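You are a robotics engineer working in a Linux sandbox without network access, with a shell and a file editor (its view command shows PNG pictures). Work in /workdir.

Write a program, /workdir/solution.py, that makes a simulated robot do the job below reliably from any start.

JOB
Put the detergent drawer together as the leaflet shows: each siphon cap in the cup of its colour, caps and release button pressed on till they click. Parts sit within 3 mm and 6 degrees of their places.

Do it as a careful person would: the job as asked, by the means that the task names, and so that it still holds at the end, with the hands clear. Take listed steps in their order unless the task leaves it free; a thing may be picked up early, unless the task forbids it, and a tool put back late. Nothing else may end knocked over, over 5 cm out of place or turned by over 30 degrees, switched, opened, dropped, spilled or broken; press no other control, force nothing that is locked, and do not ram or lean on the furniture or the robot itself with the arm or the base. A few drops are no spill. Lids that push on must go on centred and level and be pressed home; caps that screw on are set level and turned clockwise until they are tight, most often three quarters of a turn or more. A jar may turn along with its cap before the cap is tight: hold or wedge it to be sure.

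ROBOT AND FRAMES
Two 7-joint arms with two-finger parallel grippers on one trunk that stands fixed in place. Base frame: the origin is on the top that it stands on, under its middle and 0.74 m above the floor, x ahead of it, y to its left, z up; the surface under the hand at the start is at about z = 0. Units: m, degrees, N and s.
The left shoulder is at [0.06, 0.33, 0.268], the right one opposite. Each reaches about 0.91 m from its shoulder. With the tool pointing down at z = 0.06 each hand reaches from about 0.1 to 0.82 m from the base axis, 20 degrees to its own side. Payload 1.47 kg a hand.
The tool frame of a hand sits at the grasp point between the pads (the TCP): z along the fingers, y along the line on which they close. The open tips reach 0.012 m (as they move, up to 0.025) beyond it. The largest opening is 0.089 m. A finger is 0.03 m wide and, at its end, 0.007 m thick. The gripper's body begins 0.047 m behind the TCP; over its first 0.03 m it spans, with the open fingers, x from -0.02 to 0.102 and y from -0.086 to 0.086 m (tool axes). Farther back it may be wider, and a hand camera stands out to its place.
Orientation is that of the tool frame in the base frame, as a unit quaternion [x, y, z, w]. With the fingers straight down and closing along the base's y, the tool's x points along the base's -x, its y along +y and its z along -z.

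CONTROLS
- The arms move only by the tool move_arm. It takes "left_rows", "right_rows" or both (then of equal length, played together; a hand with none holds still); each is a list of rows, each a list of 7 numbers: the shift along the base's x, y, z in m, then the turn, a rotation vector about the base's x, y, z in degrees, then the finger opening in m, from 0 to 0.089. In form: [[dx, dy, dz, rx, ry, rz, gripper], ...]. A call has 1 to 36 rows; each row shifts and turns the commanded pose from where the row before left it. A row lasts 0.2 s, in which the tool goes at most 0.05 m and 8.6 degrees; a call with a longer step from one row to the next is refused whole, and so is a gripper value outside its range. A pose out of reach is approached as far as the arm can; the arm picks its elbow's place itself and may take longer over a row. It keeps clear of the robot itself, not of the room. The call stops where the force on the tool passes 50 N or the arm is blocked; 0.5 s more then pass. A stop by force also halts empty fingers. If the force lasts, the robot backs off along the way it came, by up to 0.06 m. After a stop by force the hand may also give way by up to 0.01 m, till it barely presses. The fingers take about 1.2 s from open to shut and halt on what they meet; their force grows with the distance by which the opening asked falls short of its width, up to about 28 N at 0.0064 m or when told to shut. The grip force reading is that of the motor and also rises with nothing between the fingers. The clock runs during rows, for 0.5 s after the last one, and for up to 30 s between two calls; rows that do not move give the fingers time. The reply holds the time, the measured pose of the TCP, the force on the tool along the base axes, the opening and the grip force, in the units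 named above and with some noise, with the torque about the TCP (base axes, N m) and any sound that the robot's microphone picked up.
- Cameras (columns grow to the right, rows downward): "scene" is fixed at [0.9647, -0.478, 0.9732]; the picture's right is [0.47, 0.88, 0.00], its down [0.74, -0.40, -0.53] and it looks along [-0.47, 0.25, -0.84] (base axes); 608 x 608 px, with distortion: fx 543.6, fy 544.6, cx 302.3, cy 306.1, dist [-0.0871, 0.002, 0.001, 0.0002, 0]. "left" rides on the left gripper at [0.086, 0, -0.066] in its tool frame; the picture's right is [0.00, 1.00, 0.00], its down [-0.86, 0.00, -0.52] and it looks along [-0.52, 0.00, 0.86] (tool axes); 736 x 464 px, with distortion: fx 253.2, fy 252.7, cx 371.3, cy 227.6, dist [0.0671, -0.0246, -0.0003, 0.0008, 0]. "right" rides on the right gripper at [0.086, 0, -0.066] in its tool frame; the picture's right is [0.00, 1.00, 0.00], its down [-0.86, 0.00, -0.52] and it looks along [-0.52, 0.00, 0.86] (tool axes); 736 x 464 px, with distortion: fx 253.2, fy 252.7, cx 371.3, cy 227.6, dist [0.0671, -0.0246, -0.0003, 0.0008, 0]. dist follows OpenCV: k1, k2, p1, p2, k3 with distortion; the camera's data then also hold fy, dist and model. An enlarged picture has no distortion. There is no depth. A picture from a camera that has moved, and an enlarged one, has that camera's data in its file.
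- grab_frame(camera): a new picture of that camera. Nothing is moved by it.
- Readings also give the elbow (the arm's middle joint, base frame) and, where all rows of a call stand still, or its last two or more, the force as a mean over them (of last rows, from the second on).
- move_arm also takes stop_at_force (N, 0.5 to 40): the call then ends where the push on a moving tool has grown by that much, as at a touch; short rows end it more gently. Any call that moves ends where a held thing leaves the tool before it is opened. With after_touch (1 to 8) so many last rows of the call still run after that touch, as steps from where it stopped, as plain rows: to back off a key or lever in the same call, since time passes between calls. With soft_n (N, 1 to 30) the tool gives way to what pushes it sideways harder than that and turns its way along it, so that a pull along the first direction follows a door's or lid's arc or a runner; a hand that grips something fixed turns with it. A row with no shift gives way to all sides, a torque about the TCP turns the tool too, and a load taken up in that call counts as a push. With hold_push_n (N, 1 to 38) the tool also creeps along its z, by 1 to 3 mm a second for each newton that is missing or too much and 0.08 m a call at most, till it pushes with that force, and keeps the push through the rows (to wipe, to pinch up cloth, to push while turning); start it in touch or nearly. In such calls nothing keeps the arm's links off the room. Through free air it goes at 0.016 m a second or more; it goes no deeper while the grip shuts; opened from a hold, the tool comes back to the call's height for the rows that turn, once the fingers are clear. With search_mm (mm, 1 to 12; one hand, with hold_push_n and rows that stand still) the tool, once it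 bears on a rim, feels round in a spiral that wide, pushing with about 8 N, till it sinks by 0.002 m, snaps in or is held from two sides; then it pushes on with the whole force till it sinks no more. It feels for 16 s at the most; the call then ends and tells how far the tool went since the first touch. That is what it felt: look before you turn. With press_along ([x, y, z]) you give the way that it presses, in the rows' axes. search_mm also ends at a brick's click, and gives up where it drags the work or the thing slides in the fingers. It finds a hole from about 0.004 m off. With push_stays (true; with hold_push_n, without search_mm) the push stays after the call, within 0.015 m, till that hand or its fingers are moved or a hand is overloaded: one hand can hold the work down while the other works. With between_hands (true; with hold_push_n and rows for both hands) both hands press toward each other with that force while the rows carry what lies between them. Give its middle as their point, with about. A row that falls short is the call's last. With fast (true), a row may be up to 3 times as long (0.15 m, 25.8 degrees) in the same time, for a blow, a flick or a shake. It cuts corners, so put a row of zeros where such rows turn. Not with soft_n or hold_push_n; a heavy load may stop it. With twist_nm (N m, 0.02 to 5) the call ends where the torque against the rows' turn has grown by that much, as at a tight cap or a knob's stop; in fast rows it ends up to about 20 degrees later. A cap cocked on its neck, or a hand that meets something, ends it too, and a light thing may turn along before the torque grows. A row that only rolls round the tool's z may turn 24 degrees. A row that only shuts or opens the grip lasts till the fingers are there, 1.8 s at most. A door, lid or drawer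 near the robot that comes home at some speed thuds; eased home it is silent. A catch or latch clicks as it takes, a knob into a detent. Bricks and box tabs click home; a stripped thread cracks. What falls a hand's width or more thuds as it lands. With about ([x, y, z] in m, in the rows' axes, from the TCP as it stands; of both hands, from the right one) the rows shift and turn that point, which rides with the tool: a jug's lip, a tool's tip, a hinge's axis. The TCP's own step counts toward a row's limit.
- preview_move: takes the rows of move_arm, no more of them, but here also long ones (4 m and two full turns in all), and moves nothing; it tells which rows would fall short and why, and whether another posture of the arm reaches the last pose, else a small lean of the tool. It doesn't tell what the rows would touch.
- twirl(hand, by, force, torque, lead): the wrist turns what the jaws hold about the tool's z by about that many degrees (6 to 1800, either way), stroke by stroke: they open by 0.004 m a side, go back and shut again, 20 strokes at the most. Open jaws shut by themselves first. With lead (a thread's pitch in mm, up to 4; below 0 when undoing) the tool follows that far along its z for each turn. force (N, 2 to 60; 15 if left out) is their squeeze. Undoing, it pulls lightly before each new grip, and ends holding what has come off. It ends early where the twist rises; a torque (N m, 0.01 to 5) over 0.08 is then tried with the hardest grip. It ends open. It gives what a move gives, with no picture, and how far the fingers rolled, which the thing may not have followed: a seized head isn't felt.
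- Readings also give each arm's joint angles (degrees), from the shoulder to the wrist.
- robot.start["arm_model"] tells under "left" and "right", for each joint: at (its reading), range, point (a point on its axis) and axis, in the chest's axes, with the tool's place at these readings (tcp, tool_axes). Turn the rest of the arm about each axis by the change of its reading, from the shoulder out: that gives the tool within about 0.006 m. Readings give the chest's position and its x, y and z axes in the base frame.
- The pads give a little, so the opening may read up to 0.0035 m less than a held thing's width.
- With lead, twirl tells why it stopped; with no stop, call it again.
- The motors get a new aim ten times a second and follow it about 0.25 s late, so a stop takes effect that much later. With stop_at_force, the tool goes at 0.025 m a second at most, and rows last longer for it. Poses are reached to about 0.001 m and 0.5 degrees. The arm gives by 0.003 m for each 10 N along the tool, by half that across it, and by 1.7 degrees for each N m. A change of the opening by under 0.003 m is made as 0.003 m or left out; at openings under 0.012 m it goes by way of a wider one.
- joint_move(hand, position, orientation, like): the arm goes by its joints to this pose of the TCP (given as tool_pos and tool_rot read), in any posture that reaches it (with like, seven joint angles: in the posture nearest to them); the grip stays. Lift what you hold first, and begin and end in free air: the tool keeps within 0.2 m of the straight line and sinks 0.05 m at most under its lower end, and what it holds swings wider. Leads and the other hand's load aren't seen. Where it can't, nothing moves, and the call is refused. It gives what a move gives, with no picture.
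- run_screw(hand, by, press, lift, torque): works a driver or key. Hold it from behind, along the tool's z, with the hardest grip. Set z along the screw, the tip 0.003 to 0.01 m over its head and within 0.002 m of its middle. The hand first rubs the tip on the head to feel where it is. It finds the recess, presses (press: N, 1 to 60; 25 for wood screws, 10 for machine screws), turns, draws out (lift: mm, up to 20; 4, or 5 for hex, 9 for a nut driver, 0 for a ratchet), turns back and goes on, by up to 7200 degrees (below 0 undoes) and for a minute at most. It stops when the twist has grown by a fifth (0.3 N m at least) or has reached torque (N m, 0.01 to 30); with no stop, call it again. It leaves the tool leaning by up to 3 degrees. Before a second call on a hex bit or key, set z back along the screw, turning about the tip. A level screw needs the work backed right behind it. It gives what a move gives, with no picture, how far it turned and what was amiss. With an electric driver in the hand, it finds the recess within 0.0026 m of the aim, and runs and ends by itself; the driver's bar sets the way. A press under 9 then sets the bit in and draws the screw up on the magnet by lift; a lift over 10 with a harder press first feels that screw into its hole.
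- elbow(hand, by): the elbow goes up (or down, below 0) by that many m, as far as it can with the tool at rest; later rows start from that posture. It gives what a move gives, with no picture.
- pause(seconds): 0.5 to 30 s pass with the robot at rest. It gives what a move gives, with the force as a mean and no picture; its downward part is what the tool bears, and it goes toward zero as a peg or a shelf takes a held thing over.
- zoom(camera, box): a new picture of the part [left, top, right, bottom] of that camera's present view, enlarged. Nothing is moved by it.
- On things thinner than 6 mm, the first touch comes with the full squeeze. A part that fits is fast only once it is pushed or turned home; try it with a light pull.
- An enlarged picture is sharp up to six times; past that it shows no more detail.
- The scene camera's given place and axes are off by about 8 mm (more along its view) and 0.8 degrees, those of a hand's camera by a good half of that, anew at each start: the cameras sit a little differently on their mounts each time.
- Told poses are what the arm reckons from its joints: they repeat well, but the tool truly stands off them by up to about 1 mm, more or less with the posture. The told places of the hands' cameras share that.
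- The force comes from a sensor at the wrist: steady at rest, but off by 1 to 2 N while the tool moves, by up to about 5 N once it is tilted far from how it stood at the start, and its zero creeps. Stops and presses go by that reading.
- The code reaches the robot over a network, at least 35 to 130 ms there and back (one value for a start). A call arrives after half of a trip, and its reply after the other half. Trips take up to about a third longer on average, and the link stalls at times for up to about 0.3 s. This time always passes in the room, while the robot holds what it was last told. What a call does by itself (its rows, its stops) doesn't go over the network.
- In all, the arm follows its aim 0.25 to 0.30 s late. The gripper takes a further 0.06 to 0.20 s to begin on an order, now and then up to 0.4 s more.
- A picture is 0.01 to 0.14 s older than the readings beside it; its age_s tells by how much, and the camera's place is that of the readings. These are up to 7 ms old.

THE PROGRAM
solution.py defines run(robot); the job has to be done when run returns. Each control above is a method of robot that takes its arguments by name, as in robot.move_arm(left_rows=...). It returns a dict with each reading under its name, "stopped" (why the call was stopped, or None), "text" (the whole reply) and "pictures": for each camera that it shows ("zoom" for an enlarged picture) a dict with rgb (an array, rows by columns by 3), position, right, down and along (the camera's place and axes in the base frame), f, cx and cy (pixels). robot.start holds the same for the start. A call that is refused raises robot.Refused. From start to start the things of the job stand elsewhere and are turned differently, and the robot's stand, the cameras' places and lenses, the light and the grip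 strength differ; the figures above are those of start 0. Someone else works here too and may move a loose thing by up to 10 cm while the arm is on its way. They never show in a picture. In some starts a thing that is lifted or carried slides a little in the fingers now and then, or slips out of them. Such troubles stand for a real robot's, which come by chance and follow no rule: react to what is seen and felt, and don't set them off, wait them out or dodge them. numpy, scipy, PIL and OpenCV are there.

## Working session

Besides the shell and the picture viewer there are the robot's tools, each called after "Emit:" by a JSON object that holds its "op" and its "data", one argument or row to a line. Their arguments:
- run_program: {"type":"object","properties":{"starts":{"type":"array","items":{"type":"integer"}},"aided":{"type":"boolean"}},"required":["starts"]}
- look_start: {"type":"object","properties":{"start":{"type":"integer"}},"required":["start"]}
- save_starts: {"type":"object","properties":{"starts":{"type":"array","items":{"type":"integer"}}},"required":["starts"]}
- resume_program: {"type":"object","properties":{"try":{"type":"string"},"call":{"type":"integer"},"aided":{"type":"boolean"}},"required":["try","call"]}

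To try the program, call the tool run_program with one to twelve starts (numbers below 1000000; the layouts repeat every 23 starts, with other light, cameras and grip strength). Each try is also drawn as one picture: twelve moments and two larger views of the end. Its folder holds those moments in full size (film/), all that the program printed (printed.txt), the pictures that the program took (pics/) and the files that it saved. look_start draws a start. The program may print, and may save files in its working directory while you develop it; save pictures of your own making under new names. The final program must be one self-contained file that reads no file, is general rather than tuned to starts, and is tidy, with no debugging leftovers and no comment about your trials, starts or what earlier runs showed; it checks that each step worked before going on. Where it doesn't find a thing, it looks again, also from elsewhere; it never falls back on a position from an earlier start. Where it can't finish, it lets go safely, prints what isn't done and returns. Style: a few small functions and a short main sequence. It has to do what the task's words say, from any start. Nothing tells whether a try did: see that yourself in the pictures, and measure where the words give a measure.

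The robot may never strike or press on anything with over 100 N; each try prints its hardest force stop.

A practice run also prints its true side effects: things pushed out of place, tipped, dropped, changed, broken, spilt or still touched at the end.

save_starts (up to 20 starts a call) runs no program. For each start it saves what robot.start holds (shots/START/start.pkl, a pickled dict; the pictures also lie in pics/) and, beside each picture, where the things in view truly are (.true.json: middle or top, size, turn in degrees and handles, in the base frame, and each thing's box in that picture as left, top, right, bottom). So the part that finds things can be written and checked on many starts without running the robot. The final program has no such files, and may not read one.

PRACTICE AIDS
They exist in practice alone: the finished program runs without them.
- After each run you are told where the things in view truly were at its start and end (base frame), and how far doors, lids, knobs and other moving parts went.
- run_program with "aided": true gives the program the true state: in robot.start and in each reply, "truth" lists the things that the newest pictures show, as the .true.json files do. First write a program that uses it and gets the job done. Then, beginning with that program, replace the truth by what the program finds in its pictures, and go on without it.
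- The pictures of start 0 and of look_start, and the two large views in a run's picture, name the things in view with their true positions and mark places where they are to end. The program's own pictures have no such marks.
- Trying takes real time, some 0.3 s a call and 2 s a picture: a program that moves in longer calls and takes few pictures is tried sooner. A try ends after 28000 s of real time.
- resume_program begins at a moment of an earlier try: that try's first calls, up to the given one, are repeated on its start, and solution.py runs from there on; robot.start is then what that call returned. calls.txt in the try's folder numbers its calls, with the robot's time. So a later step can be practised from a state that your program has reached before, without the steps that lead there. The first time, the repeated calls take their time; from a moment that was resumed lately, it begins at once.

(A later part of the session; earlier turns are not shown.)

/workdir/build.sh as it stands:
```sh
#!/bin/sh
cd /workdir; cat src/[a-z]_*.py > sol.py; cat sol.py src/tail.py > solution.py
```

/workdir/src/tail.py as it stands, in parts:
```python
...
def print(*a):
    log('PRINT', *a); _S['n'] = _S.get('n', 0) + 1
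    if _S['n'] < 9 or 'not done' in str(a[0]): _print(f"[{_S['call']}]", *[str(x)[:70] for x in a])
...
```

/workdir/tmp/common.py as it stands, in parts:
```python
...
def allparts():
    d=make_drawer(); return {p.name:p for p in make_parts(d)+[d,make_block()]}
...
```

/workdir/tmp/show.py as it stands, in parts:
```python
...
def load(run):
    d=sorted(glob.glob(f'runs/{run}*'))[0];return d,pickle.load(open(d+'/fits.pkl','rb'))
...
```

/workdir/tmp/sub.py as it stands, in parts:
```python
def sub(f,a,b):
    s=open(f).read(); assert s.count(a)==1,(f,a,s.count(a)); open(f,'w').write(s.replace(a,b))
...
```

```bash
cd /workdir && cat src/e_plan.py src/f_job.py
```

```text
# ---------------------------------------------------------------- planning

PLAY = 8
Grasp = namedtuple('Grasp', 'tool width cost')


def grasps_of(part):
    """The ways to hold a part: the tool's poses in the part's frame, the widths, and costs for a poor hold."""
    found = []
    for axis, box, extra in part.handles:
        middle, half = as_boxes([box])[0]
        width, face = 2 * half[axis], np.where(np.arange(3) == axis, 0, half)
        patch = np.unique(np.array(list(itertools.product(np.linspace(-.93, .93, 14), repeat=3))) * face, axis=0)
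        upright = pose(turn=[-90 * Z, 0 * Z, 90 * X][axis]) @ spins(180)[:, None] @ spins(15, Y)
        turns, depth, aside = (np.array(column) for column in zip(*itertools.product(
            upright.reshape(-1, 4, 4), range(3, 19, 2), range(-12, 13, 6))))
        tip = fingertip(width)
        tools = turns @ pose(np.c_[aside, 0 * depth, depth - tip - abs(turns[:, :3, 2]) @ face])
        local = carry(inv(tools), patch)
        area = ((abs(local[..., 0]) < 15.5) & (abs(local[..., 2] - tip + 19) < 18.5)).mean(1) * 4 * face[face > 0].prod()
        tools = pose(middle) @ tools
        free = box_gap(hand_boxes(width, min(89, width + PLAY)), tools, part.boxes) > .25
        cost = extra + 12 / np.sqrt(area + .1) + 90 / depth ** 2 + abs(aside) / 40 + norm((middle - part.middle)[:2]) / 50
        found += [Grasp(tools[k], width, cost[k]) for k in np.flatnonzero(free & (area > 9))]
    return Grasp(*map(np.array, zip(*found)))


class Planner:
    """Weighs the ways to bring one part to its seat. All costs are infinite for what cannot be done."""

    def __init__(self, bench, part):
        self.bench, self.part, self.grasps = bench, part, grasps_of(part)
        self.twins = part.twins[::15] if len(part.twins) > 2 else part.twins
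        self.arm, self.regrasp = bench.arm, 3
        self.onward = self.direct = self.stand_cost = self.next_stand = None

    def lean_cost(self, tools, boxes):
        """The cost of the tool's lean, on a bare table."""
        lean = np.degrees(np.arccos(np.clip(-tools[:, 2, 2], -1, 1)))
        lowest = (tools[:, None, 2, :3] * boxes[:, 0] - abs(tools[:, None, 2, :3]) * boxes[:, 1]).sum(2).min(1) + tools[:, 2, 3]
        return np.where((lean < 52) & (lowest > .6), (lean / 45) ** 2 + lean / 60 + (90 * tools[:, 2, 1]) ** 2 / 100, np.inf)

    def crowd_cost(self, tools, boxes):
        """The cost of coming near the other things."""
        gap = np.full(len(tools), 50.)
        for other in self.bench.others(self.part):
            local = inv(other.T) @ tools
            near = np.flatnonzero(box_gap(boxes, local, other.outer) < 12) if norm(local[:, :3, 3]).min() < 350 else []
            if len(near):
                gap[near] = np.minimum(gap[near], box_gap(boxes, local[near], other.boxes))
        return np.where(gap > .8, 1 / np.maximum(gap, .8), np.inf)

    def place_cost(self, tools, boxes):
        cost = self.lean_cost(tools, boxes)
        live = np.isfinite(cost)
        if live.any():
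            cost[live] += self.crowd_cost(tools[live], boxes)
        return cost

    def by_width(self, cost_of, tools, which):
        """A cost for the tool poses of the grasps numbered in which, each with the hand opened for that grasp."""
        cost, widths = np.empty(len(tools)), self.grasps.width[which]
        for width in np.unique(widths):
            cost[widths == width] = cost_of(tools[widths == width], hand_boxes(width, min(89, width + PLAY)))
        return cost

    def reach(self, tools, boxes, under=45):
        return self.bench.arm.reach(tools, boxes, HEADROOM + under - tools[:, 2, 3].clip(max=HEADROOM + under - 1))

    def reach_cost(self, tools, boxes):
        """The cost of the arm's posture; nearly equal poses are worked out only once."""
        keys = np.round(tools[:, :3].reshape(len(tools), -1) / ([.1, .1, .1, 25] * 3))
        _, first, back = np.unique(keys, axis=0, return_index=True, return_inverse=True)
        return self.reach(tools[first], boxes)[1][back.ravel()]

    def release_heights(self, tools, boxes):
        """For tool poses that seat the part: how high over them the fingers have room to let go, and the cost."""
        heights = np.arange(0, self.part.drop + 1, 3)
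        cost = np.array([self.place_cost(raised(tools, height), boxes) + height / 8 for height in heights])
        return heights[cost.argmin(0)], cost.min(0) + 2 * self.lean_cost(raised(tools, 50), boxes)

    def pairs(self, T, cost):
        """The tool poses of the grasps with a finite cost, for all twins of the part's pose T; and the grasps' numbers."""
        which = np.flatnonzero(np.isfinite(cost))
        return (T @ self.twins[:, None] @ self.grasps.tool[which]).reshape(-1, 4, 4), np.tile(which, len(self.twins))

    def seating_cost(self):
        """What it costs to seat the part directly with each grasp."""
        grasps, part = self.grasps, self.part
        steep = -grasps.tool[:, 2, 2] > (.99 if part.stands[0][2, 2] > .99 else .7)
        tools, which = self.pairs(part.home(), np.where(steep, 0, np.inf))
        cost = self.by_width(lambda *args: self.release_heights(*args)[1], tools, which)
        live = np.isfinite(cost)
        if live.any():
            cost[live] += self.by_width(self.reach_cost, raised(tools[live], -3), which[live])
        direct = np.full(len(grasps.cost), np.inf)
        np.minimum.at(direct, which, cost)
        return direct

    def look_ahead(self):
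        """Works out what it costs to seat the part from each grasp on, directly or by way of set-downs."""
        grasps, every = self.grasps, np.arange(len(self.grasps.cost))
        if self.bench.arm is self.arm:
            self.direct = self.seating_cost()
        ease = np.array([self.by_width(self.lean_cost, stand @ grasps.tool, every) for stand in self.part.stands])
        self.onward = self.direct
        for _ in range(4):
            self.stand_cost = (ease + grasps.cost + self.onward).min(1)
            self.onward = np.minimum(self.direct, (ease + self.stand_cost[:, None]).min(0) + self.regrasp)
        self.next_stand = (ease + self.stand_cost[:, None]).argmin(0)

    def best_pick(self, T):
        """The best grasp on the part at pose T: its cost to the end, its number and the tool's pose."""
        tools, which = self.pairs(T, self.onward)
        cost = self.by_width(self.lean_cost, tools, which) + (self.grasps.cost + self.onward)[which]
        best = np.inf, None, None
        order = np.argsort(cost)[:np.isfinite(cost).sum()]
        for chunk in (order[k:k + 150] for k in range(0, len(order), 150)):
            if cost[chunk[0]] + 1 > best[0]:
                break
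            total = cost[chunk] + self.by_width(self.crowd_cost, tools[chunk], which[chunk])
            chunk, total = chunk[np.isfinite(total)], total[np.isfinite(total)]
            if len(chunk):
                total += self.by_width(self.reach_cost, tools[chunk], which[chunk])
                if total.min() < best[0]:
                    best = total.min(), which[chunk[total.argmin()]], tools[chunk[total.argmin()]]
        return best

    def shun(self, number, cost):
        """Makes a grasp that has failed, and those turned like it, dearer."""
        turns = self.grasps.tool[:, :3, :3]
        self.grasps.cost[(turns * turns[number]).sum((1, 2)) > 2.99] += cost

    def best_seating(self):
        """For the part as it is held: the posture over the seat and the height at which to let go, or None."""
        arm, part = self.bench.arm, self.part
        tools = part.home() @ self.twins @ inv(arm.grip)
        boxes = hand_boxes(arm.width, arm.width + PLAY)
        heights, cost = self.release_heights(tools, boxes)
        postures, reach_cost = arm.reach(raised(tools, heights), arm.boxes(), HEADROOM - part.home()[2, 3] - heights)
        best = (cost + reach_cost).argmin()
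        return (postures[best], heights[best]) if np.isfinite(cost + reach_cost)[best] else None

    def best_press(self):
        """The pose of the shut hand that bears on the seated part from above, and the posture over it; or None."""
        part, boxes = self.part, hand_boxes(0, 0)
        tops = part.boxes[:, 0] + part.boxes[:, 1] * Z
        local = (pose(tops + fingertip(0) * Z)[:, None] @ spins(30) @ DOWN).reshape(-1, 4, 4)
        tools = part.twin(part.home(), part.T) @ local
        cost = self.crowd_cost(tools, boxes) + norm(local[:, :2, 3] - part.middle[:2]) / 20 - local[:, 2, 3] / 20
        live = np.flatnonzero(np.isfinite(cost) & (box_gap(boxes, raised(local, 2), part.boxes) > 1.5))
        postures, reach_cost = self.reach(tools[live], boxes) if len(live) else (None, [np.inf])
        best = (cost[live] + reach_cost).argmin() if len(live) else 0
        return (tools[live[best]], postures[best]) if np.isfinite(reach_cost[best]) else None

    def free_spots(self):
        """A few roomy places on the table that lie well within the arm's reach."""
        bench = self.bench
        spots = np.array(list(itertools.product(range(0, 800, 25), range(-800, 800, 25), [0])), float)
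        spots = spots[bench.inside(spots) > self.part.radius + 100]
        solids = [(other.T, other.outer) for other in bench.others(self.part)] + bench.arm.room
        room = np.min([ball_gap(carry(inv(T), spots[:, None] + 15 * Z), 0, boxes) for T, boxes in solids], 0)
        room = np.minimum(room, norm(spots) - 100)
        score = np.minimum(room, self.part.radius + 80) - np.maximum(0, abs(norm(spots - bench.arm.base) - 400) - 80) / 2
        score -= norm(spots - self.part.centre()) / 25
        for _ in range(8):
            best = score.argmax()
            yield spots[best]
            score[norm(spots - spots[best]) < 60] = -np.inf

    def best_set_down(self, number):
        """For the part as it is held: the posture over a place from which it can be taken well, and its pose there."""
        arm, part, index = self.bench.arm, self.part, self.next_stand[number]
        stand = part.stands[index]
        stand = pose(-part.centre(stand) * [1, 1, 0]) @ stand
        best, good = (np.inf, None, None), self.stand_cost[index] + 3.5
        self.regrasp += 2
        self.look_ahead()
        for rank, spot in enumerate(self.free_spots()):
            poses = pose(spot) @ spins(30) @ stand
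            tools = poses @ inv(arm.grip)
            boxes = np.vstack([hand_boxes(arm.width, min(89, arm.width + PLAY)), arm.boxes()[-1:]])
            postures, cost = arm.reach(tools, boxes, HEADROOM)
            cost += 5 * self.crowd_cost(tools, boxes + [0 * Z, [4, 4, 0]]) + rank / 5
            for k in np.argsort(cost)[:np.isfinite(cost).sum()]:
                total = cost[k] + min(self.best_pick(poses[k])[0], 99)
                if total < best[0]:
                    best = total, postures[k], poses[k]
                if best[0] < good:
                    return best[1:]
        if best[1] is None:
            raise Setback(f'no place to put the {part.name} down')
        return best[1:]


# ---------------------------------------------------------------- handling

TOUCH = 5
IN_PLACE = 2.5


def approach(bench, planner):
    """Brings the hand over the part and makes sure of the part's pose. Returns the grasp's number and the tool's pose."""
    arm, part = bench.arm, planner.part
    for _ in range(6):
        planner.look_ahead()
        cost, number, tool = planner.best_pick(part.T)
        if np.isinf(cost):
            break
        width, planned = planner.grasps.width[number], part.T
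        postures, cost = planner.reach(tool[None], hand_boxes(width, min(89, width + PLAY)))
        if np.isfinite(cost[0]):
            arm.travel(postures[0])
            bench.look(part)
            if part.apart(planned, part.T) > 4:
                continue
            tool = part.twin(part.T, planned) @ inv(planned) @ tool
            if arm.can_dip(tool):
                return number, tool
            arm.barred.append(postures[0])
        planner.shun(number, 3)
    raise OutOfReach('no way to take it')


def pick_up(bench, planner):
    """Takes the part and lifts it. Returns the grasp's number."""
    arm, part = bench.arm, planner.part
    number, tool = approach(bench, planner)
    width, grip = planner.grasps.width[number], inv(planner.grasps.tool[number])
    part.T = before = tool @ grip
    planner.shun(number, .2)
    fingers = carry(tool, corners(hand_boxes(width, min(89, width + PLAY))[:2]))
    clear = carry(part.T, corners(part.outer))[:, 2].max() - fingers[:, 2].min() + 8
    arm.opening = min(89, width + PLAY)
    arm.move(raised(tool, clear), 50)
    if not bench.track(part, [ON_TABLE * .6]) or part.apart(before, part.T) > 4:
        part.known = False
        raise Setback('it is not where it was')
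    tool = part.twin(part.T, before) @ inv(grip)
    if norm(difference(arm.T, tool)[0][:2]) > 1.2 or abs(arm.width - arm.opening) > 1.5:
        arm.move(raised(tool, clear))
    part.known, part.astray = False, True
    if not arm.move(tool, 20, stop_at_force=TOUCH) and norm(difference(arm.T, tool)[0]) > 2:
        raise Setback('the hand met something on its way down')
    arm.open_to(0)
    if not -4 < arm.width - width < 2.5 or arm.width < .6:
        raise Setback('the fingers missed it')
    arm.load, arm.grip, arm.held = part, grip, arm.width
    part.known, part.astray = True, False
    arm.rise()
    bench.track_load()
    return number


def let_go(arm):
    """Opens the fingers a little and draws them straight up."""
    arm.load = None
    if arm.width < 80:
        arm.open_to(arm.width + PLAY)
    arm.withdraw()


def set_down(bench, planner, number):
    """Puts the held part on a free place, so that it can be taken anew."""
    arm, part = bench.arm, planner.part
    posture, target = planner.best_set_down(number)
    arm.travel(posture)
    for height in (12, 3):
        part.known = bench.track_load()
        height = height if part.known else 40
        arm.move(raised(part.twin(target, part.T) @ inv(arm.grip), height), 80)
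    arm.move(raised(arm.T, -3 - height), 4 + height / 4, stop_at_force=2)
    part.T = part.twin(target, part.T)
    let_go(arm)


def line_up(bench, part, height):
    """Holds the part over its seat, by sight of both."""
    arm = bench.arm
    for _ in range(4):
        bench.track_drawer()
        view = bench.view_of(part, *[part.host] * (part.host is not bench.drawer))
        if part.host is not bench.drawer:
            bench.track(part.host, [SNUG], view)
        if not bench.track_load(view):
            return False
        target = raised(part.twin(part.home(), part.T), height)
        off = part.apart(part.T, target)
        if off > .5:
            arm.move(target @ inv(arm.grip), 80)
        if off < 3:
            return True


def lower(arm, depth):
    """Lowers the held part by feel, and wiggles it where it catches. Tells whether it went down by depth."""
    goal = arm.T[2, 3] - depth
    for size in (1, 1.5, 2, None):
        arm.move(raised(arm.T, goal - arm.T[2, 3]), 6, stop_at_force=2.5)
        if arm.T[2, 3] < goal + 2.5 or not size:
            return arm.T[2, 3] < goal + 4
        arm.wiggle(size, 2.5)
        arm.move(raised(arm.T, 1.5))


def insert(bench, part, posture, height):
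    """Lowers the held part into its seat and lets go there. Tells whether it went in."""
    arm, height = bench.arm, max(height, 6 * part.clicks)
    arm.travel(posture)
    for _ in range(3):
        if not line_up(bench, part, part.entry + 4):
            break
        above = arm.T[2, 3]
        down = lower(arm, part.entry + 4 - height)
        bench.track_load()
        if down and over_seat(part):
            let_go(arm)
            return True
        arm.move(raised(arm.T, above - arm.T[2, 3]), 40)
    return False


def over_seat(part):
    """Whether the part stands about straight in the mouth of its seat, or deeper."""
    home = part.twin(part.home(), part.T)
    shift = part.centre() - part.centre(home)
    return norm(shift[:2]) < 4 and shift[2] < part.entry and norm(difference(home, part.T)[1]) < 7


def press(arm, part, tool, posture):
    """Presses the part home with the shut fingertips. Tells whether it clicked, or was felt at the right height."""
    above = max(0, part.T[2, 3] - part.home()[2, 3]) + 6
    arm.travel(posture)
    arm.opening = 0
    arm.move(raised(tool, above), 40)
    for force in (25, 40, None) if part.clicks else (10,):
        arm.move(raised(arm.T, tool[2, 3] - 20 - arm.T[2, 3]), 8, **{'stop_at_force': force} if force else {})
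        if arm.clicked:
            break
    home = arm.clicked or abs(arm.T[2, 3] - tool[2, 3]) < 2
    arm.withdraw()
    return home


def look_at_seat(bench, part):
    """Measures the drawer and a part that should be in its seat. Tells whether the part was seen."""
    bench.track_drawer()
    tries = [(part.twin(part.home(), part.T), SNUG), (part.T, LOOSE), (part.T, ASKEW)]
    found = best_fit(bench.view_of(part, margin=12), part, tries, bench.others(part))
    if found.quality > SEEN:
        part.seen_at(found.T)
    return found.quality > SEEN


def settle(bench, planner):
    """Makes sure that a part over its seat is home: by sight, and by pressing if it has to click or is in doubt."""
    part = planner.part
    seen = look_at_seat(bench, part)
    if not seen or part.clicks or part.apart(part.T, part.home()) > IN_PLACE:
        pressing = over_seat(part) and planner.best_press()
        if not (pressing and press(bench.arm, part, *pressing)):
            part.known, part.astray = seen and not pressing, True
            return False
        part.T = part.twin(part.home(), part.T)
    bench.drawer.riders.append(part)
    return True


def fetch(bench, planner):
    """Has the other arm move the part to where the working arm can take it."""
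    try:
        bench.change_arms()
        if (bench.arm.mount == np.eye(4)).all():
            bench.calibrate()
        set_down(bench, planner, pick_up(bench, planner))
    finally:
        put_away(bench.arm)
        bench.change_arms()


def fit_part(bench, part):
    """Works on one part till it is seen in its seat."""
    arm, planner, number = bench.arm, Planner(bench, part), None
    for _ in range(16):
        try:
            bench.find([bench.drawer] if part.astray or arm.load else [bench.drawer, part])
            if not (part.known or arm.load):
                bench.find_stray(part)
            if not arm.load and over_seat(part) and settle(bench, planner):
                return
            if not arm.load:
                try:
                    number = pick_up(bench, planner)
                except OutOfReach:
                    fetch(bench, planner)
                    continue
            direct = planner.direct[number] < planner.onward[number] + .5
            seating = direct and planner.best_seating()
            if not (seating and insert(bench, part, *seating)):
                planner.shun(number, 2 * direct)
                set_down(bench, planner, number)
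        except (Setback, bench.robot.Refused) as setback:
            print(f'{part.name}: {setback}')
            recover(arm)
    raise Setback(f'the {part.name} could not be fitted')


def recover(arm):
    """Gets the hand clear after a setback."""
    with contextlib.suppress(Setback):
        if arm.load:
            return arm.rise()
    with contextlib.suppress(Setback):
        if not arm.load:
            let_go(arm)


def put_away(arm):
    """Lowers whatever the hand still holds till it rests on something, and lets go."""
    with contextlib.suppress(Setback):
        if arm.load:
            arm.move(raised(arm.T, -arm.T[2, 3]), 12, stop_at_force=3)
            arm.load.known, arm.load = False, None
    recover(arm)


def run(robot):
    bench = Bench(robot)
    try:
        bench.take_stock()
        for part in bench.parts:
            fit_part(bench, part)
    except (Setback, robot.Refused) as setback:
        print(f'{setback}; not done:', ', '.join(part.name for part in bench.parts if part not in bench.drawer.riders))
    put_away(bench.arm)
```

```bash
cd /workdir && cat src/tail.py; cat tmp/show.py; cat tmp/common.py; cat tmp/lg; cat tmp/all.sh; cat tmp/p1.py; cat tmp/sub.py; ls runs
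```

```text
# ================================================================ DEV
import pickle, sys, os, traceback, re
np.set_printoptions(precision=1, suppress=True, linewidth=220)
_LOG = open('log.txt', 'w'); _S = dict(call=0, clock=0, pic=0, truth={}, views={}, fits=[], bench=None)
_T0 = time.time()
def log(*a): _print(f"[{_S['call']:4d} {_S['clock']:5.0f} {time.time() - _T0:4.0f}]", *a, file=_LOG, flush=True)
_print = print
def print(*a):
    log('PRINT', *a); _S['n'] = _S.get('n', 0) + 1
    if _S['n'] < 9 or 'not done' in str(a[0]): _print(f"[{_S['call']}]", *[str(x)[:70] for x in a])
_NAMES = {'detergent drawer':'drawer','drawer divider':'divider','liquid flap':'flap','softener cup':'blue cup','bleach cup':'green cup','cup cover':'cover','drawer front':'front','blue siphon cap':'blue cap','green siphon cap':'green cap','release button':'button','leaflet':'leaflet','slotted block':'block'}
class _Proxy:
    def __init__(s, r): s.r, s.start, s.Refused = r, r.start, r.Refused
    def __getattr__(s, name):
        def call(**k):
            _S['call'] += 1
            try: out = getattr(s.r, name)(**k)
            except s.Refused as e:
                log(name, 'REFUSED', e, np.round(k.get('like', 0))); raise
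            _S['clock'] = out.get('clock', _S['clock'])
            if name in ('zoom', 'grab_frame'):
                _S['pic'] += 1
                _S['truth'] = {}
                tr = out.get('truth') or []
                for t in (tr.get('things', []) if isinstance(tr, dict) else tr): _S['truth'][_NAMES.get(t['name'], t['name'])] = t
                log(' zoom', k['camera'], 'pic', _S['pic'], np.round(k['box']).astype(int))
            elif name == 'preview_move':
                if 'every row' not in out['text']: log(' preview', out['text'][-170:])
            else:
                h = k.get('hand') or ('left' if 'left_rows' in k else 'right')
                what = ''
                if name == 'move_arm':
                    rows = np.array(k[h + '_rows']); what = f"n{len(rows)} d{rows[:, :3].sum(0) * 1000} r{rows[:, 3:6].sum(0)} o{rows[-1, 6] * 1000:.1f} " + ' '.join(f'{a}={b}' for a, b in k.items() if 'rows' not in a)
                else: what = f"dq{abs(np.array(out[h + '_joint angles']) - k['like']).max():.1f} q{np.round(out[h + '_joint angles']).astype(int)}" + (f" LIKE{np.round(k['like'])}" if abs(np.array(out[h + '_joint angles']) - k['like']).max() > 10 else '') if 'like' in k else str(k)
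                extra = [l for l in out['text'].split('\n') if l.strip() and 'joints allow' not in l and not re.match(r'\s*(clock|left_|right_|chest)', l)]
                log(' ' + name, h[0], what, '-> p', np.array(out[h + '_tool_pos']) * 1000, 'F', np.array(out[h + '_wrist_force']), f"w{out[h + '_gripper_width'] * 1000:.1f} g{out[h + '_grip_force']}", ' / '.join(extra)[:330])
            return out
        return call
_vinit = View.__init__
def _v(s, picture, *a):
    _vinit(s, picture, *a); s.n = _S['pic']; s.call = _S['call']; s.truth = _S['truth']
View.__init__ = _v
_fit = fit
def _keep(view):
    if view.n not in _S['views']: _S['views'][view.n] = dict(T=view.T, told=view.told, f=view.focal, mid=view.middle, cast=view.cast, clear=np.packbits(view.clear), size=view.size, call=view.call, truth=view.truth)
def fit(views, thing, T, spread, others=(), axes=np.eye(3)):
    out = _fit(views, thing, T, spread, others, axes)
    for view in views:
        _keep(view)
        _S['fits'].append(dict(pic=view.n, name=thing.name, T0=T, spread=spread, axes=axes, others={o.name: o.T for o in others}, own=thing.T, riders=[r.name for r in thing.riders], out=tuple(out), rec=_S.get('rec')))
    if not _S.get('rec'): _say('fit', view, thing, out, T)
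    return out
_une = unearth
def unearth(views, part, spot, others):
    _S['rec'] = True; t0 = time.process_time()
    try: out = _une(views, part, spot, others)
    finally: _S['rec'] = False
    _S.setdefault('digs', []).append(dict(pics=[v.n for v in views], name=part.name, spot=spot, others={o.name: o.T for o in others}, riders=[r.name for r in part.host.riders], out=tuple(out)))
    _say(f'UNEARTH {[v.n for v in views]} cpu{time.process_time() - t0:.0f}', next((v for v in views if part.name in v.truth), views[0]), part, out)
    return out
_DROPS = eval(open('/workdir/tmp/drops.txt').read()) if os.path.exists('/workdir/tmp/drops.txt') else None
def _maybe_drop(arm, phase):
    if not _DROPS or not arm.load: return
    if 'plan' not in _S:
        rng = _S['rng'] = np.random.default_rng(int(os.getcwd().split('start')[-1]) + _DROPS['seed'])
        _S['plan'] = {n: rng.choice(_DROPS['phases']) for n in _DROPS['parts'] if rng.random() < _DROPS['p']}; log('PLAN', _S['plan'])
    if _S['plan'].get(arm.load.name) not in phase: return
    what = _S['plan'].pop(arm.load.name); log('DROP', arm.load.name, what)
    if what in ('aside', 'way'): arm.move(pose(_S['rng'].normal(size=3) * [20, 20, 0] + 10 * Z) @ arm.T)
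    load, arm.load = arm.load, None; keep = arm.opening; arm.open_to(arm.width + 8); arm.load = load; arm.open_to(keep)
    log('DROP did not fall')
_lu = line_up
def line_up(bench, part, height):
    _maybe_drop(bench.arm, ('over', 'aside')); out = _lu(bench, part, height); _maybe_drop(bench.arm, ('mouth',)); return out
_pu = pick_up
def pick_up(bench, planner):
    out = _pu(bench, planner); g = planner.grasps; log('  grasp w', g.width[out], 'cost', g.cost[out].round(1), 'onward', planner.onward[out].round(1), 'lean', np.degrees(np.arccos(-bench.arm.T[2, 2])).round()); _maybe_drop(bench.arm, ('lift', 'way')); return out
def _say(tag, view, thing, out, T=None):
    t = view.truth.get(thing.name); s = ''
    if T is not None: d = difference(T, out.T); s += f' d{thing.centre(out.T) - thing.centre(T)} r{d[1]}'
    if t: s += f" ERR{thing.centre(out.T) - 1000 * np.array(t['centre'])} yaw{t['yaw']} tilt{t['tilt']}"
    log(f'   {tag} {thing.name} q{out.quality:.2f} e{out.evidence:.0f} c{thing.centre(out.T)} yaw{np.degrees(np.arctan2(out.T[1, 0], out.T[0, 0])):.1f} z{np.round(out.T[:3, 2], 2).tolist()}' + s)
_rec = recognise
def recognise(view, thing, *a):
    _S['rec'] = True
    try: out = _rec(view, thing, *a)
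    finally: _S['rec'] = False
    if out: _say('rec', view, thing, out[0]); log('      rivals', [(round(float(f.evidence)), round(float(thing.apart(f.T, out[0].T)))) for f in out[1:6] if np.isfinite(f.evidence)])
    else: log('   rec', thing.name, 'nothing')
    return out
def _wrap(owner, name):
    f = owner[name] if isinstance(owner, dict) else getattr(owner, name)
    def g(*a, **k):
        log(name.upper(), *[x.name if isinstance(x, Thing) else [t.name for t in x] if isinstance(x, list) and x and isinstance(x[0], Thing) else np.round(x, 1) for x in a if isinstance(x, (Thing, int, float)) or isinstance(x, np.ndarray) and x.size <= 3 or isinstance(x, list) and x and isinstance(x[0], Thing)])
        if name == 'fit_part':
            b = a[0]; r = b.robot; ov = b.overview; b.robot = b.arm.robot = b.idle.robot = None; b.overview = []
            pickle.dump(dict(bench=_state(b), part=a[1].name), open(f"state_{_S['call']}.pkl", 'wb')); b.robot = b.arm.robot = b.idle.robot = r; b.overview = ov
        out = f(*a, **k)
        if name == 'calibrate': log('  mount', *[np.round(v, 2).tolist() for v in difference(np.eye(4), a[0].arm.mount)], a[0].drawer.T[:3, 3])
        if name in ('look_at_seat', 'press', 'insert'): log('  ->', out, *([round(a[1].apart(a[1].T, a[1].home()), 1), carry(inv(a[1].home()), a[1].centre())[0] - a[1].middle] if name != 'press' else []))
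        if name == 'fence': log('  ->', a[0].leaflet[:3, 3], np.degrees(np.arctan2(a[0].leaflet[1, 0], a[0].leaflet[0, 0])))
        return out
    owner.__setitem__(name, g) if isinstance(owner, dict) else setattr(owner, name, g)
def _state(b):
    simple = lambda o: {k: v for k, v in vars(o).items() if k in ('T', 'known', 'astray', 'bias', 'mount', 'cast', 'opening', 'room', 'lens', 'leaflet', 'table', 'spread', 'scene_box')}
    return dict(side=b.arm.side, bench=simple(b), arm=simple(b.arm), idle=simple(b.idle), things={t.name: (simple(t), [r.name for r in t.riders]) for t in b.things})
for _n in ('survey', 'park', 'calibrate', 'identify', 'look_round', 'look', 'face', 'fence', 'measure_leaflet', 'rummage'):
    if hasattr(Bench, _n): _wrap(Bench, _n)
for _n in ('approach', 'pick_up', 'set_down', 'line_up', 'insert', 'lower', 'press', 'look_at_seat', 'fit_part', 'recover', 'fetch'):
    if _n in globals(): _wrap(globals(), _n)
_run = run
def run(robot):
    try:
        if os.path.exists('/workdir/tmp/resume.py'): exec(open('/workdir/tmp/resume.py').read(), globals()); _resume(_Proxy(robot))
        else: _run(_Proxy(robot))
    except Exception: log(traceback.format_exc()); _print(traceback.format_exc()[-600:])
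    finally: pickle.dump(dict(views=_S['views'], fits=_S['fits'], digs=_S.get('digs', [])), open('fits.pkl', 'wb')); _print('clock', _S['clock'], 'calls', _S['call'], 'pics', _S['pic'], 'cpu', round(time.process_time()), 'wall', round(time.time() - _T0))
# show.py RUN pic[,pic...] : fits of these pictures, drawn over them
from common import *
def load(run):
    d=sorted(glob.glob(f'runs/{run}*'))[0];return d,pickle.load(open(d+'/fits.pkl','rb'))
def get_view(d,F,n):
    v=F['views'][n];files=sorted(glob.glob(d+'/pics/*_zoom.png'));rgb=cv2.imread(files[n-1])[...,::-1]
    T=v['told'];view=View(dict(position=T[:3,3]/1000,right=T[:3,0],down=T[:3,1],along=T[:3,2],f=v['f'],cx=v['mid'][0],cy=v['mid'][1],rgb=rgb),inv(T)@v['T'],v['cast'])
    view.clear=np.unpackbits(v['clear'])[:rgb.shape[0]*rgb.shape[1]].reshape(rgb.shape[:2])>0;view.raw=rgb;view.truth=v['truth'];return view
def context(f,P):
    for n,T in f['others'].items(): P[n].T=T
    t=P[f['name']];t.T=f['own'];t.riders=[P[r] for r in f['riders']];return t,[P[n] for n in f['others']]
if __name__=='__main__':
    d,F=load(sys.argv[1]);P=allparts();ims=[]
    for n in map(int,sys.argv[2].split(',')):
        if n not in F['views']: ims.append(cv2.imread(sorted(glob.glob(d+'/pics/*_zoom.png'))[n-1])[...,::-1]);continue
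        v=get_view(d,F,n);im=np.ascontiguousarray(v.raw.copy());best={}
        if len(sys.argv)>3: im[~v.clear]=im[~v.clear]//2+np.array([40,0,40],'u1')
        for f in F['fits']:
            if f['pic']==n and f['name'] in P and (f['name'] not in best or f['out'][2]>best[f['name']]['out'][2]): best[f['name']]=f
        for k,(name,f) in enumerate(best.items()):
            t,o=context(f,P);overlay(v,t,f['out'][0],im,[(255,0,255),(255,255,0),(0,255,255)][k%3],o);cv2.putText(im,f"{n} {name} {f['out'][1]:.2f}",(5,20+20*k),0,.6,(255,255,0),2)
        ims.append(im)
    ims=[cv2.resize(np.ascontiguousarray(i),(736,464)) for i in ims]+[np.zeros((464,736,3),'u1')]*(len(ims)%2 if len(ims)>1 else 0)
    cv2.imwrite('tmp/v.png',(np.vstack([np.hstack(ims[k:k+2]) for k in range(0,len(ims),2)]))[...,::-1])
import sys,pickle,glob,time,os; sys.path[:0]=['/workdir','/workdir/tmp']
import sol
from sol import *; from layouts import things; from mont import mont
np.set_printoptions(precision=2,suppress=True,linewidth=200)
NAMES={'detergent drawer':'drawer','drawer divider':'divider','liquid flap':'flap','softener cup':'blue cup','bleach cup':'green cup','cup cover':'cover','drawer front':'front','blue siphon cap':'blue cap','green siphon cap':'green cap','release button':'button','leaflet':'leaflet','slotted block':'block'}
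def allparts():
    d=make_drawer(); return {p.name:p for p in make_parts(d)+[d,make_block()]}
def true_pose(n,t,P):
    c=np.array(t['centre'])*1000;R=pose(turn=t['yaw']*Z)
    if n=='leaflet': return pose(c*[1,1,0])@R@pose(-98*Y)
    if n=='flap': R=R@pose(turn=90*Z)
    if t['tilt']>45: R=R@pose(turn=180*Z)@pose(turn=90*Y)
    return pose(c)@R@pose(-P[n].middle)
def truth(i,P):
    out={}
    for k in (i%23,i%23+23,i%23+46):
        try: T=things(k)
        except FileNotFoundError: continue
        for n,t in T.items(): out[NAMES[n]]=true_pose(NAMES[n],t,P)
    if i%23==6: out['button']=true_pose('button',dict(centre=[.082,.614,.009],yaw=150,tilt=90),P)
    return out
def overlay(v,thing,T,im=None,col=(255,0,255),others=()):
    im=np.ascontiguousarray(v.rgb.astype('u1')) if im is None else im
    e=Edges(v,thing,T,others)
    for p in e.pixels: cv2.circle(im,tuple(np.int32(p*8)),6,col,-1,cv2.LINE_AA,3)
    return im
def robot_screens(read,cam=None):
    out=[];ball=unit(np.vstack([CORNERS,np.eye(3),-np.eye(3)]))*1.2
    B=[b for r,p in MAST for b in beads(r,p)]
    for h in('left','right'):
        sk=Skeleton(h);F=sk.frames(read[h+'_joint angles']);B+=list(np.c_[sk.balls(F)[0],sk.radii])
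        out+=[carry(F[0,8],corners(b[None]+[[0,0,0],[3,3,3]])) for b in hand_boxes(89,89)[:None if h!=cam else -4]]
    return out+[np.array(b[:3])+(b[3]+6)*ball for b in B]
def survey(f):
    P=pickle.load(open(f,'rb'));V=[]
    for p in P: v=View(p,np.eye(4),0);v.leave_out(robot_screens(p['read'],p['cam']));v.cam=p['cam'];v.pic=p;V.append(v)
    for c in('left','right','scene'):
        k=colour_cast([v for v in V if v.cam==c])
        for v in V:
            if v.cam==c: v.cast=k
    return V
FILES=[f for f in sorted(glob.glob('runs/0[01]*/pics.pkl')) if f[5:8] in('009','010')]
COL={'table':(120,80,40),'white':(255,255,255),'blue':(0,0,255),'green':(0,200,0),'red':(255,0,0),'orange':(255,140,0)}
def classes(v):
    im=np.zeros(v.rgb.shape,'u1')
    for c,k in COL.items(): im[v.shows(c)>.5]=k
    im[~v.clear]=im[~v.clear]//3+np.array([60,0,60],'u1');return im
#!/bin/sh
# usage: lg RUN [from [to]]
f=/workdir/runs/$1/log.txt; [ -f $f ] || f=$(ls -d /workdir/runs/$1*|head -1)/log.txt
grep -v " zoom \|rivals" $f | awk -v a=${2:-0} -v b=${3:-99999} '{n=substr($0,2,4)+0; if(n>=a&&n<=b)print}' | sed 's/  */ /g; s/\[ /[/g; s/ \]/]/g; s/ r\[-*0\. -*0\. -*0\.\]//; s/stop_at_force/saf/; s/move_arm/mv/; s/the force on the tool changed/force/;s/; the commanded pose is now the measured one//' | cut -c1-${W:-200}
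cd /workdir
timeout 570 python3 tmp/p1.py "[0,1,2,3,4,5,6,7,8,9,10]" > tmp/o1.txt 2>&1 &
timeout 570 python3 tmp/p1.py "[11,12,36,14,15,16,17,18,19,20,21,22]" > tmp/o2.txt 2>&1; wait; cat tmp/o1.txt tmp/o2.txt | sed 's/ drawer.*idle.*//' | cut -c1-200 | grep -E "==|FAIL|FETCH|down.*down.*down|!!|Error|line|(cup|cover|front|flap|divider).*down"
from mock import *
for i in eval(sys.argv[1]):
    try: R,b,P=setup(i)
    except Setback as e: print("== FAIL setup",i,e);continue
    arm=b.arm;print('== layout',i,arm.side,'drawer',b.drawer.T[:2,3],'idle',b.idle.T[:3,3],b.idle.q)
    for part in b.parts:
        t0=time.process_time();c0=R.clock;j0=R.jm;log=[]
        try:
            pl=Planner(b,part)
            for k in range(5):
                try: number,tool=approach(b,pl)
                except OutOfReach:
                    try:
                        b.change_arms();h=b.arm;number,tool=approach(b,pl);w=pl.grasps.width[number]
                        h.open_to(w+PLAY);h.move(tool);R.hold=w;h.open_to(0);h.load,h.grip=part,inv(pl.grasps.tool[number]);h.rise();set_down(b,pl,number);R.hold=0;part.T=raised(part.T,2)
                        log.append(f'FETCH lean{lean(tool)} to {part.centre()[:2].round()}')
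                    finally: b.arm.load=None;b.change_arms()
                    continue
                w=pl.grasps.width[number]
                arm.open_to(w+PLAY);arm.move(tool);R.hold=w;arm.open_to(0);arm.load,arm.grip=part,inv(pl.grasps.tool[number]);arm.rise()
                log.append(f'pick w{w:.0f} lean{lean(tool)} c{pl.grasps.cost[number]:.1f} on{pl.onward[number]:.1f}')
                seating=pl.best_seating() if pl.direct[number]<pl.onward[number]+.5 else None
                if seating:
                    insert(b,part,*seating);log.append(f'seat h{seating[1]} lean{lean(arm.T)}');R.hold=0;part.T=part.twin(part.home(),part.T)
                    pr=pl.best_press();log.append(f'press {carry(inv(part.T),pr[0][:3,3])[0].round()}' if pr else 'FAIL press')
                    break
                set_down(b,pl,number);R.hold=0;part.T=raised(part.T,2);log.append(f'down lean{lean(arm.T)} {part.centre()[:2].round()}')
        except Setback as e:
            log.append('FAIL '+str(e));arm.load=None;R.hold=0;part.T=part.home()
        print(f'  {part.name:10s} cpu{time.process_time()-t0:5.1f} t{R.clock-c0:4.0f} jm{R.jm-j0}',' | '.join(log))
def sub(f,a,b):
    s=open(f).read(); assert s.count(a)==1,(f,a,s.count(a)); open(f,'w').write(s.replace(a,b))
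def between(f,a,b,new):
    s=open(f).read(); i=s.index(a); j=s.index(b,i+1) if b else len(s); open(f,'w').write(s[:i]+new+s[j:])
A,B,C,D,E,F,TL=['/workdir/src/'+n+'.py' for n in('a_base','b_robot','c_vision','d_scene','e_plan','f_job','tail')]
003_start9
004_start9
005_start0
006_start9
008_start9
009_start0
009_start3
009_start6
010_start1
010_start10
010_start12
010_start14
010_start15
010_start19
010_start2
010_start21
010_start4
010_start5
010_start7
010_start8
011_start9
012_start9
013_start9
014_start0
015_start12
016_start0
016_start14
016_start3
016_start9
017_start14
018_start0
018_start1
018_start14
018_start3
019_start2
019_start5
019_start7
019_start9
020_start2
021_start2
022_start2
023_start2
023_start21
023_start5
023_start9
```

```bash
cd /workdir && ./build.sh && cat > tmp/u1.py <<'E'
from show import *
d,F=load('023_start9');P=allparts()
print(sorted(F['views'])[:60])
for f in F['fits']:
    if 30<=f['pic']<=45 and not f['rec']: print(f['pic'],f['name'],round(f['out'][1],2),list(f['others']))
E
python3 tmp/u1.py; W=170 tmp/lg 023_start9 60 110 | head -70
```

```text
[8, 9, 10, 11, 12, 13, 14, 15, 17, 18, 19, 20, 21, 22, 23, 24, 25, 26, 27, 28, 29, 30, 31, 37, 38, 46, 51, 53, 58, 60, 63, 69, 70, 80, 90, 96, 99, 105, 115, 121, 124, 129, 139, 145, 148, 154, 164, 170, 173, 179, 189, 195, 198, 199, 204, 214, 220, 222, 226, 227]
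30 drawer 0.95 ['block', 'divider', 'flap', 'blue cup', 'green cup', 'blue cap', 'green cap', 'cover', 'button', 'front']
31 divider 0.89 ['drawer', 'block', 'flap', 'blue cup', 'green cup', 'blue cap', 'green cap', 'cover', 'button', 'front']
31 divider 0.9 ['drawer', 'block', 'flap', 'blue cup', 'green cup', 'blue cap', 'green cap', 'cover', 'button', 'front']
31 divider 0.9 ['drawer', 'block', 'flap', 'blue cup', 'green cup', 'blue cap', 'green cap', 'cover', 'button', 'front']
[60 89 259] fit divider q0.94 e448 c[334.9 -296.8 117.1] yaw-43.9 z[-0.0, 0.0, 1.0] d[-0.2 -0.2 -0.3] r[0.1 -0.2 0.2] ERR[0.9 -0.8 -0.9] yaw-43.0 tilt0
[61 91 263] mv r n3 d[0.4 -0.1 -39.7] r[0.1 0.1 -0.2] o0.0 -> p [333.4 -296.7 118.2] F [0.2 0.3 -0.4] w32.0 g28.1 
[62 91 265] fit drawer q0.95 e1512 c[332.8 -294.6 22.3] yaw-44.1 z[-0.0, -0.0, 1.0] d[0. -0.1 -0.] ERR[0.8 -0.6 -0.7] yaw-43.0 tilt0
[63 91 267] fit divider q0.89 e401 c[335.6 -297.3 77.6] yaw-44.0 z[0.0, 0.0, 1.0] d[0.1 -0.2 0.] r[-0.1 0.3 -0.1] ERR[1.6 -1.3 -1.4] yaw-43.0 tilt0
[63 91 267] fit divider q0.90 e408 c[335.7 -297.4 77.6] yaw-44.1 z[0.0, 0.0, 1.0] d[0.2 -0.3 0.] r[-0.1 0.3 -0.2] ERR[1.7 -1.4 -1.4] yaw-43.0 tilt0
[63 91 267] fit divider q0.90 e409 c[335.7 -297.4 77.6] yaw-44.1 z[0.0, 0.0, 1.0] d[0.2 -0.3 0.] r[-0.1 0.3 -0.2] ERR[1.7 -1.4 -1.4] yaw-43.0 tilt0
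[64 92 269] mv r n1 d[-0.5 0.2 -0.3] r[0.2 -0.2 -0.] o0.0 -> p [332.1 -296.6 118.2] F [0.3 0.4 -0.1] w32.0 g27.6 
[64 92 269] LOWER
[65 94 275] mv r n20 d[0. 0. -23.] o0.0 saf=2.5 -> p [332.9 -296.6 112.8] F [0.2 0.1 0.5] w32.0 g27.9 stopped in row 7 (right hand): force by as much as was asked; the co
[66 97 284] mv r n12 d[0. 0. 0.] o0.0 hold_push_n=2.5 press_along=[0, 0, -1] -> p [332.8 -296.9 106.7] F [0.7 0.3 -0.3] w32.0 g28.1 
[67 98 288] mv r n1 d[0. 0. 1.5] o0.0 -> p [332.7 -296.9 107.7] F [0.3 0.3 -0.1] w28.9 g1.0 
[68 98 289] mv r n30 d[0. 0. -35.5] o0.0 saf=2.5 -> p [332.7 -296.9 107.8] F [0.4 0.1 -0.2] w0.0 g8.6 stopped in row 1 (right hand): the held thing left the tool
[68 98 289] PRINT divider: it has slipped out of the fingers
[68 98 289] RECOVER
[69 100 291] mv r n1 d[0. 0. 0.] o8.0 -> p [332.7 -296.9 107.7] F [0.3 0.2 -0.2] w8.2 g0.0 
[70 100 293] mv r n1 d[0. 0. 7.7] o8.0 -> p [332.6 -297. 115.5] F [0.7 0.7 -0.3] w8.2 g0.0 
[71 102 296] mv r n1 d[0. 0. 0.] o89.0 -> p [332.5 -296.9 115.6] F [0.1 0.1 0.] w88.9 g0.1 
[71 102 296] LOOK_ROUND divider 0
[71 102 296] FACE [335.1 -297.3 0.] 330 45.6
[72 104 301] joint_move r dq0.7 q[8 -40 0 135 0 85 -38] -> p [333. -297.1 330.4] F [0.1 0.3 0.3] w88.9 g0.1 
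[73 104 304] FACE [335.1 -297.3 0.] 330 225.0
[74 109 312] joint_move r dq1.1 q[-35 -47 27 134 19 90 119] -> p [332.8 -296.7 329.8] F [0.3 0.3 0.1] w88.9 g0.0 
[76 109 316] FACE [-41.5 -111.3 18.] 260
[77 112 323] joint_move r dq2.7 q[74 -56 27 146 22 87 134] -> p [-43.6 -110.8 278.4] F [0.1 0.2 -0.4] w88.9 g0.0 
[77 112 323] IDENTIFY ['divider'] [-41.5 -111.3 18.]
[78 112 326] rec divider nothing
[78 112 326] FACE [153.3 -269.1 18.] 260
[79 115 330] joint_move r dq2.3 q[54 -46 11 147 -2 96 150] -> p [151.5 -180.6 261.5] F [0.8 0.9 -0.3] w88.9 g0.1 
[79 115 331] IDENTIFY ['divider'] [153.3 -269.1 18.]
[80 115 333] rec divider nothing
[80 115 333] FACE [-16.8 -324.5 18.] 260
[81 118 340] joint_move r dq3.7 q[128 -51 21 147 13 102 139] -> p [-95. -281.1 261.4] F [0.3 0.8 -0.8] w88.9 g0.0 
[81 118 341] IDENTIFY ['divider'] [-16.8 -324.5 18.]
[82 118 343] rec divider q0.44 e-60 c[-51.6 -349.4 36.] yaw134.5 z[-0.0, -0.0, 1.0] ERR[-384.6 -53.4 4.] yaw-44.0 tilt0
[82 118 343] FACE [-17.4 341. 18.] 260
[83 120 346] joint_move r dq1.0 q[105 -54 3 137 13 98 143] -> p [-53.9 -160.1 355.9] F [0.6 0.1 -0.4] w88.9 g0.1 
[84 122 351] joint_move r dq2.8 q[72 -20 -4 115 31 77 119] -> p [108.1 90.8 404.2] F [-0.2 -1.3 0.7] w88.9 g0.1 
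[85 125 356] joint_move r dq1.5 q[44 14 -14 94 46 55 95] -> p [548.7 88. 336.2] F [-0.8 -0.6 0.6] w88.9 g0.0 
[86 126 359] joint_move r dq2.0 q[68 18 4 103 45 59 92] -> p [123.5 257.6 217.9] F [0.2 -1.4 1.6] w88.9 g0.2 
[86 126 359] IDENTIFY ['divider'] [-17.4 341. 18.]
[87 126 361] rec divider q0.40 e-85 c[-109.9 275.2 2.1] yaw43.9 z[0.69, -0.72, -0.0] ERR[-442.9 571.2 -29.9] yaw-44.0 tilt0
[87 126 361] FACE [388. -133.4 18.] 260
[88 129 369] joint_move r dq1.4 q[30 -19 1 128 0 71 121] -> p [385.3 -132.4 277.5] F [0.1 0.7 -0.1] w88.9 g0.0 
[88 129 369] IDENTIFY ['divider'] [388. -133.4 18.]
[89 129 372] rec divider nothing
[89 129 372] FACE [474.7 -454.6 18.] 260
[90 132 375] joint_move r dq1.1 q[-16 -9 -1 118 0 70 118] -> p [473. -455.8 278.2] F [0. 0.2 0.1] w88.9 g0.1 
[90 132 375] IDENTIFY ['divider'] [474.7 -454.6 18.]
[91 132 377] rec divider nothing
[91 132 377] FACE [363.2 -590.3 18.] 260
[92 135 383] joint_move r dq0.2 q[-25 -16 -14 124 -4 71 98] -> p [362.4 -590.2 278.8] F [0.4 0.2 -0.4] w88.9 g0.1 
[92 135 383] IDENTIFY ['divider'] [363.2 -590.3 18.]
[93 135 385] rec divider nothing
[93 135 385] LOOK_ROUND divider 1
[93 135 385] FACE [335.1 -297.3 0.] 330 -75.2
[94 138 392] joint_move r dq0.3 q[-12 -41 13 134 8 86 87] -> p [333.8 -297.2 329.7] F [0.1 0.1 -0.1] w88.9 g0.0 
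[95 138 395] FACE [335.1 -297.3 0.] 330 149.8
[96 141 400] joint_move r dq0.8 q[-51 -32 15 132 24 93 140] -> p [333.4 -409.8 310.6] F [-0.3 -0.2 0.3] w88.9 g0.0 
[98 141 404] FACE [153.2 -268.8 18.] 260 269.8
[99 144 408] joint_move r dq0.3 q[-8 -45 30 142 14 99 100] -> p [228.5 -223.1 263.] F [0.7 0. 0.] w88.9 g0.0 
[99 144 408] IDENTIFY ['divider'] [153.2 -268.8 18.]
[100 144 410] rec divider nothing
[100 144 410] FACE [-16.8 -324.4 18.] 260 1.5
[101 148 418] joint_move r dq3.2 q[129 -50 20 146 12 102 140] -> p [-95.8 -279.2 262.3] F [0.2 1.4 -1.] w88.9 g0.0 
[101 148 418] IDENTIFY ['divider'] [-16.8 -324.4 18.]
[102 148 421] rec divider q0.44 e-66 c[-52.3 -348.8 36.] yaw134.5 z[-0.0, -0.0, 1.0] ERR[-385.3 -52.8 4.] yaw-44.0 tilt0
[102 148 421] FACE [389.3 -134.6 18.] 260 91.6
[103 151 426] joint_move r dq0.5 q[134 -67 -16 133 -25 110 69] -> p [103.5 -146.7 385.9] F [-0.2 0.4 -0.1] w88.9 g0.1 
[104 154 430] joint_move r dq3.3 q[140 -87 -51 120 -65 121 -1] -> p [387.6 -133.8 277.] F [0.2 0.5 -0.2] w88.9 g0.1 
[104 154 431] IDENTIFY ['divider'] [389.3 -134.6 18.]
```

```bash
cd /workdir && time sh tmp/all.sh
```

```text
  File "/workdir/tmp/p1.py", line 3, in <module>
  File "/workdir/tmp/mock.py", line 46, in setup
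  File "/workdir/sol.py", line 1148, in park
  File "/workdir/sol.py", line 602, in travel
    way, refusals = way[share == 1:], refusals + (share == 0)
TypeError: slice indices must be integers or None or have an __index__ method
  File "/workdir/tmp/p1.py", line 3, in <module>
  File "/workdir/tmp/mock.py", line 46, in setup
  File "/workdir/sol.py", line 1148, in park
  File "/workdir/sol.py", line 602, in travel
    way, refusals = way[share == 1:], refusals + (share == 0)
TypeError: slice indices must be integers or None or have an __index__ method
real	0m1.675s
user	0m2.820s
sys	0m0.291s
```

```bash
cd /workdir && cat > tmp/e.py <<'E'
from sub import *
sub(B,"way, refusals = way[share == 1:], refusals + (share == 0)","way, refusals = way[1:] if share == 1 else way, refusals + int(share == 0)")
E
python3 tmp/e.py && ./build.sh && time sh tmp/all.sh
```

```text
== layout 0 right
  green cap  cpu 14.1 t  31 jm18 FAIL no way there
   !! row short right [456.32  79.9  449.38] [  45.2    41.84    4.12   17.48   -3.2   120.47 -133.24]
== layout 1 left
== layout 2 right
== layout 3 left
== layout 4 right
== layout 5 right
== layout 6 left
  blue cup   cpu  2.0 t  48 jm7 pick w8 lean15 c2.2 on9.2 | down lean15 [400. -50.] | pick w3 lean0 c1.7 on4.5 | seat h0 lean0 | press [38.  0. 57.]
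  cover      cpu  1.2 t  43 jm5 pick w6 lean15 c1.4 on5.6 | down lean15 [ 375. -500.] | pick w6 lean0 c1.2 on1.6 | seat h0 lean0 | press [ 4.  0. 43.]
   !! row short left [456.38 -78.39 450.22] [  44.53   41.24    6.74   18.39   -5.19  120.1  -132.92]
== layout 12 right
   !! row short left [455.25 -83.22 449.42] [  45.57   43.21    4.64   15.13   -3.75  121.51 -132.89]
== layout 36 right
== layout 14 right
  cover      cpu  1.3 t  44 jm9 pick w6 lean15 c1.4 on7.7 | down lean15 [ 400. -550.] | pick w6 lean0 c1.2 on4.1 | seat h0 lean0 | press [ 4.  0. 43.]
== layout 15 left
== layout 16 left
== layout 17 right
real	9m30.034s
user	16m13.803s
sys	2m13.401s
```

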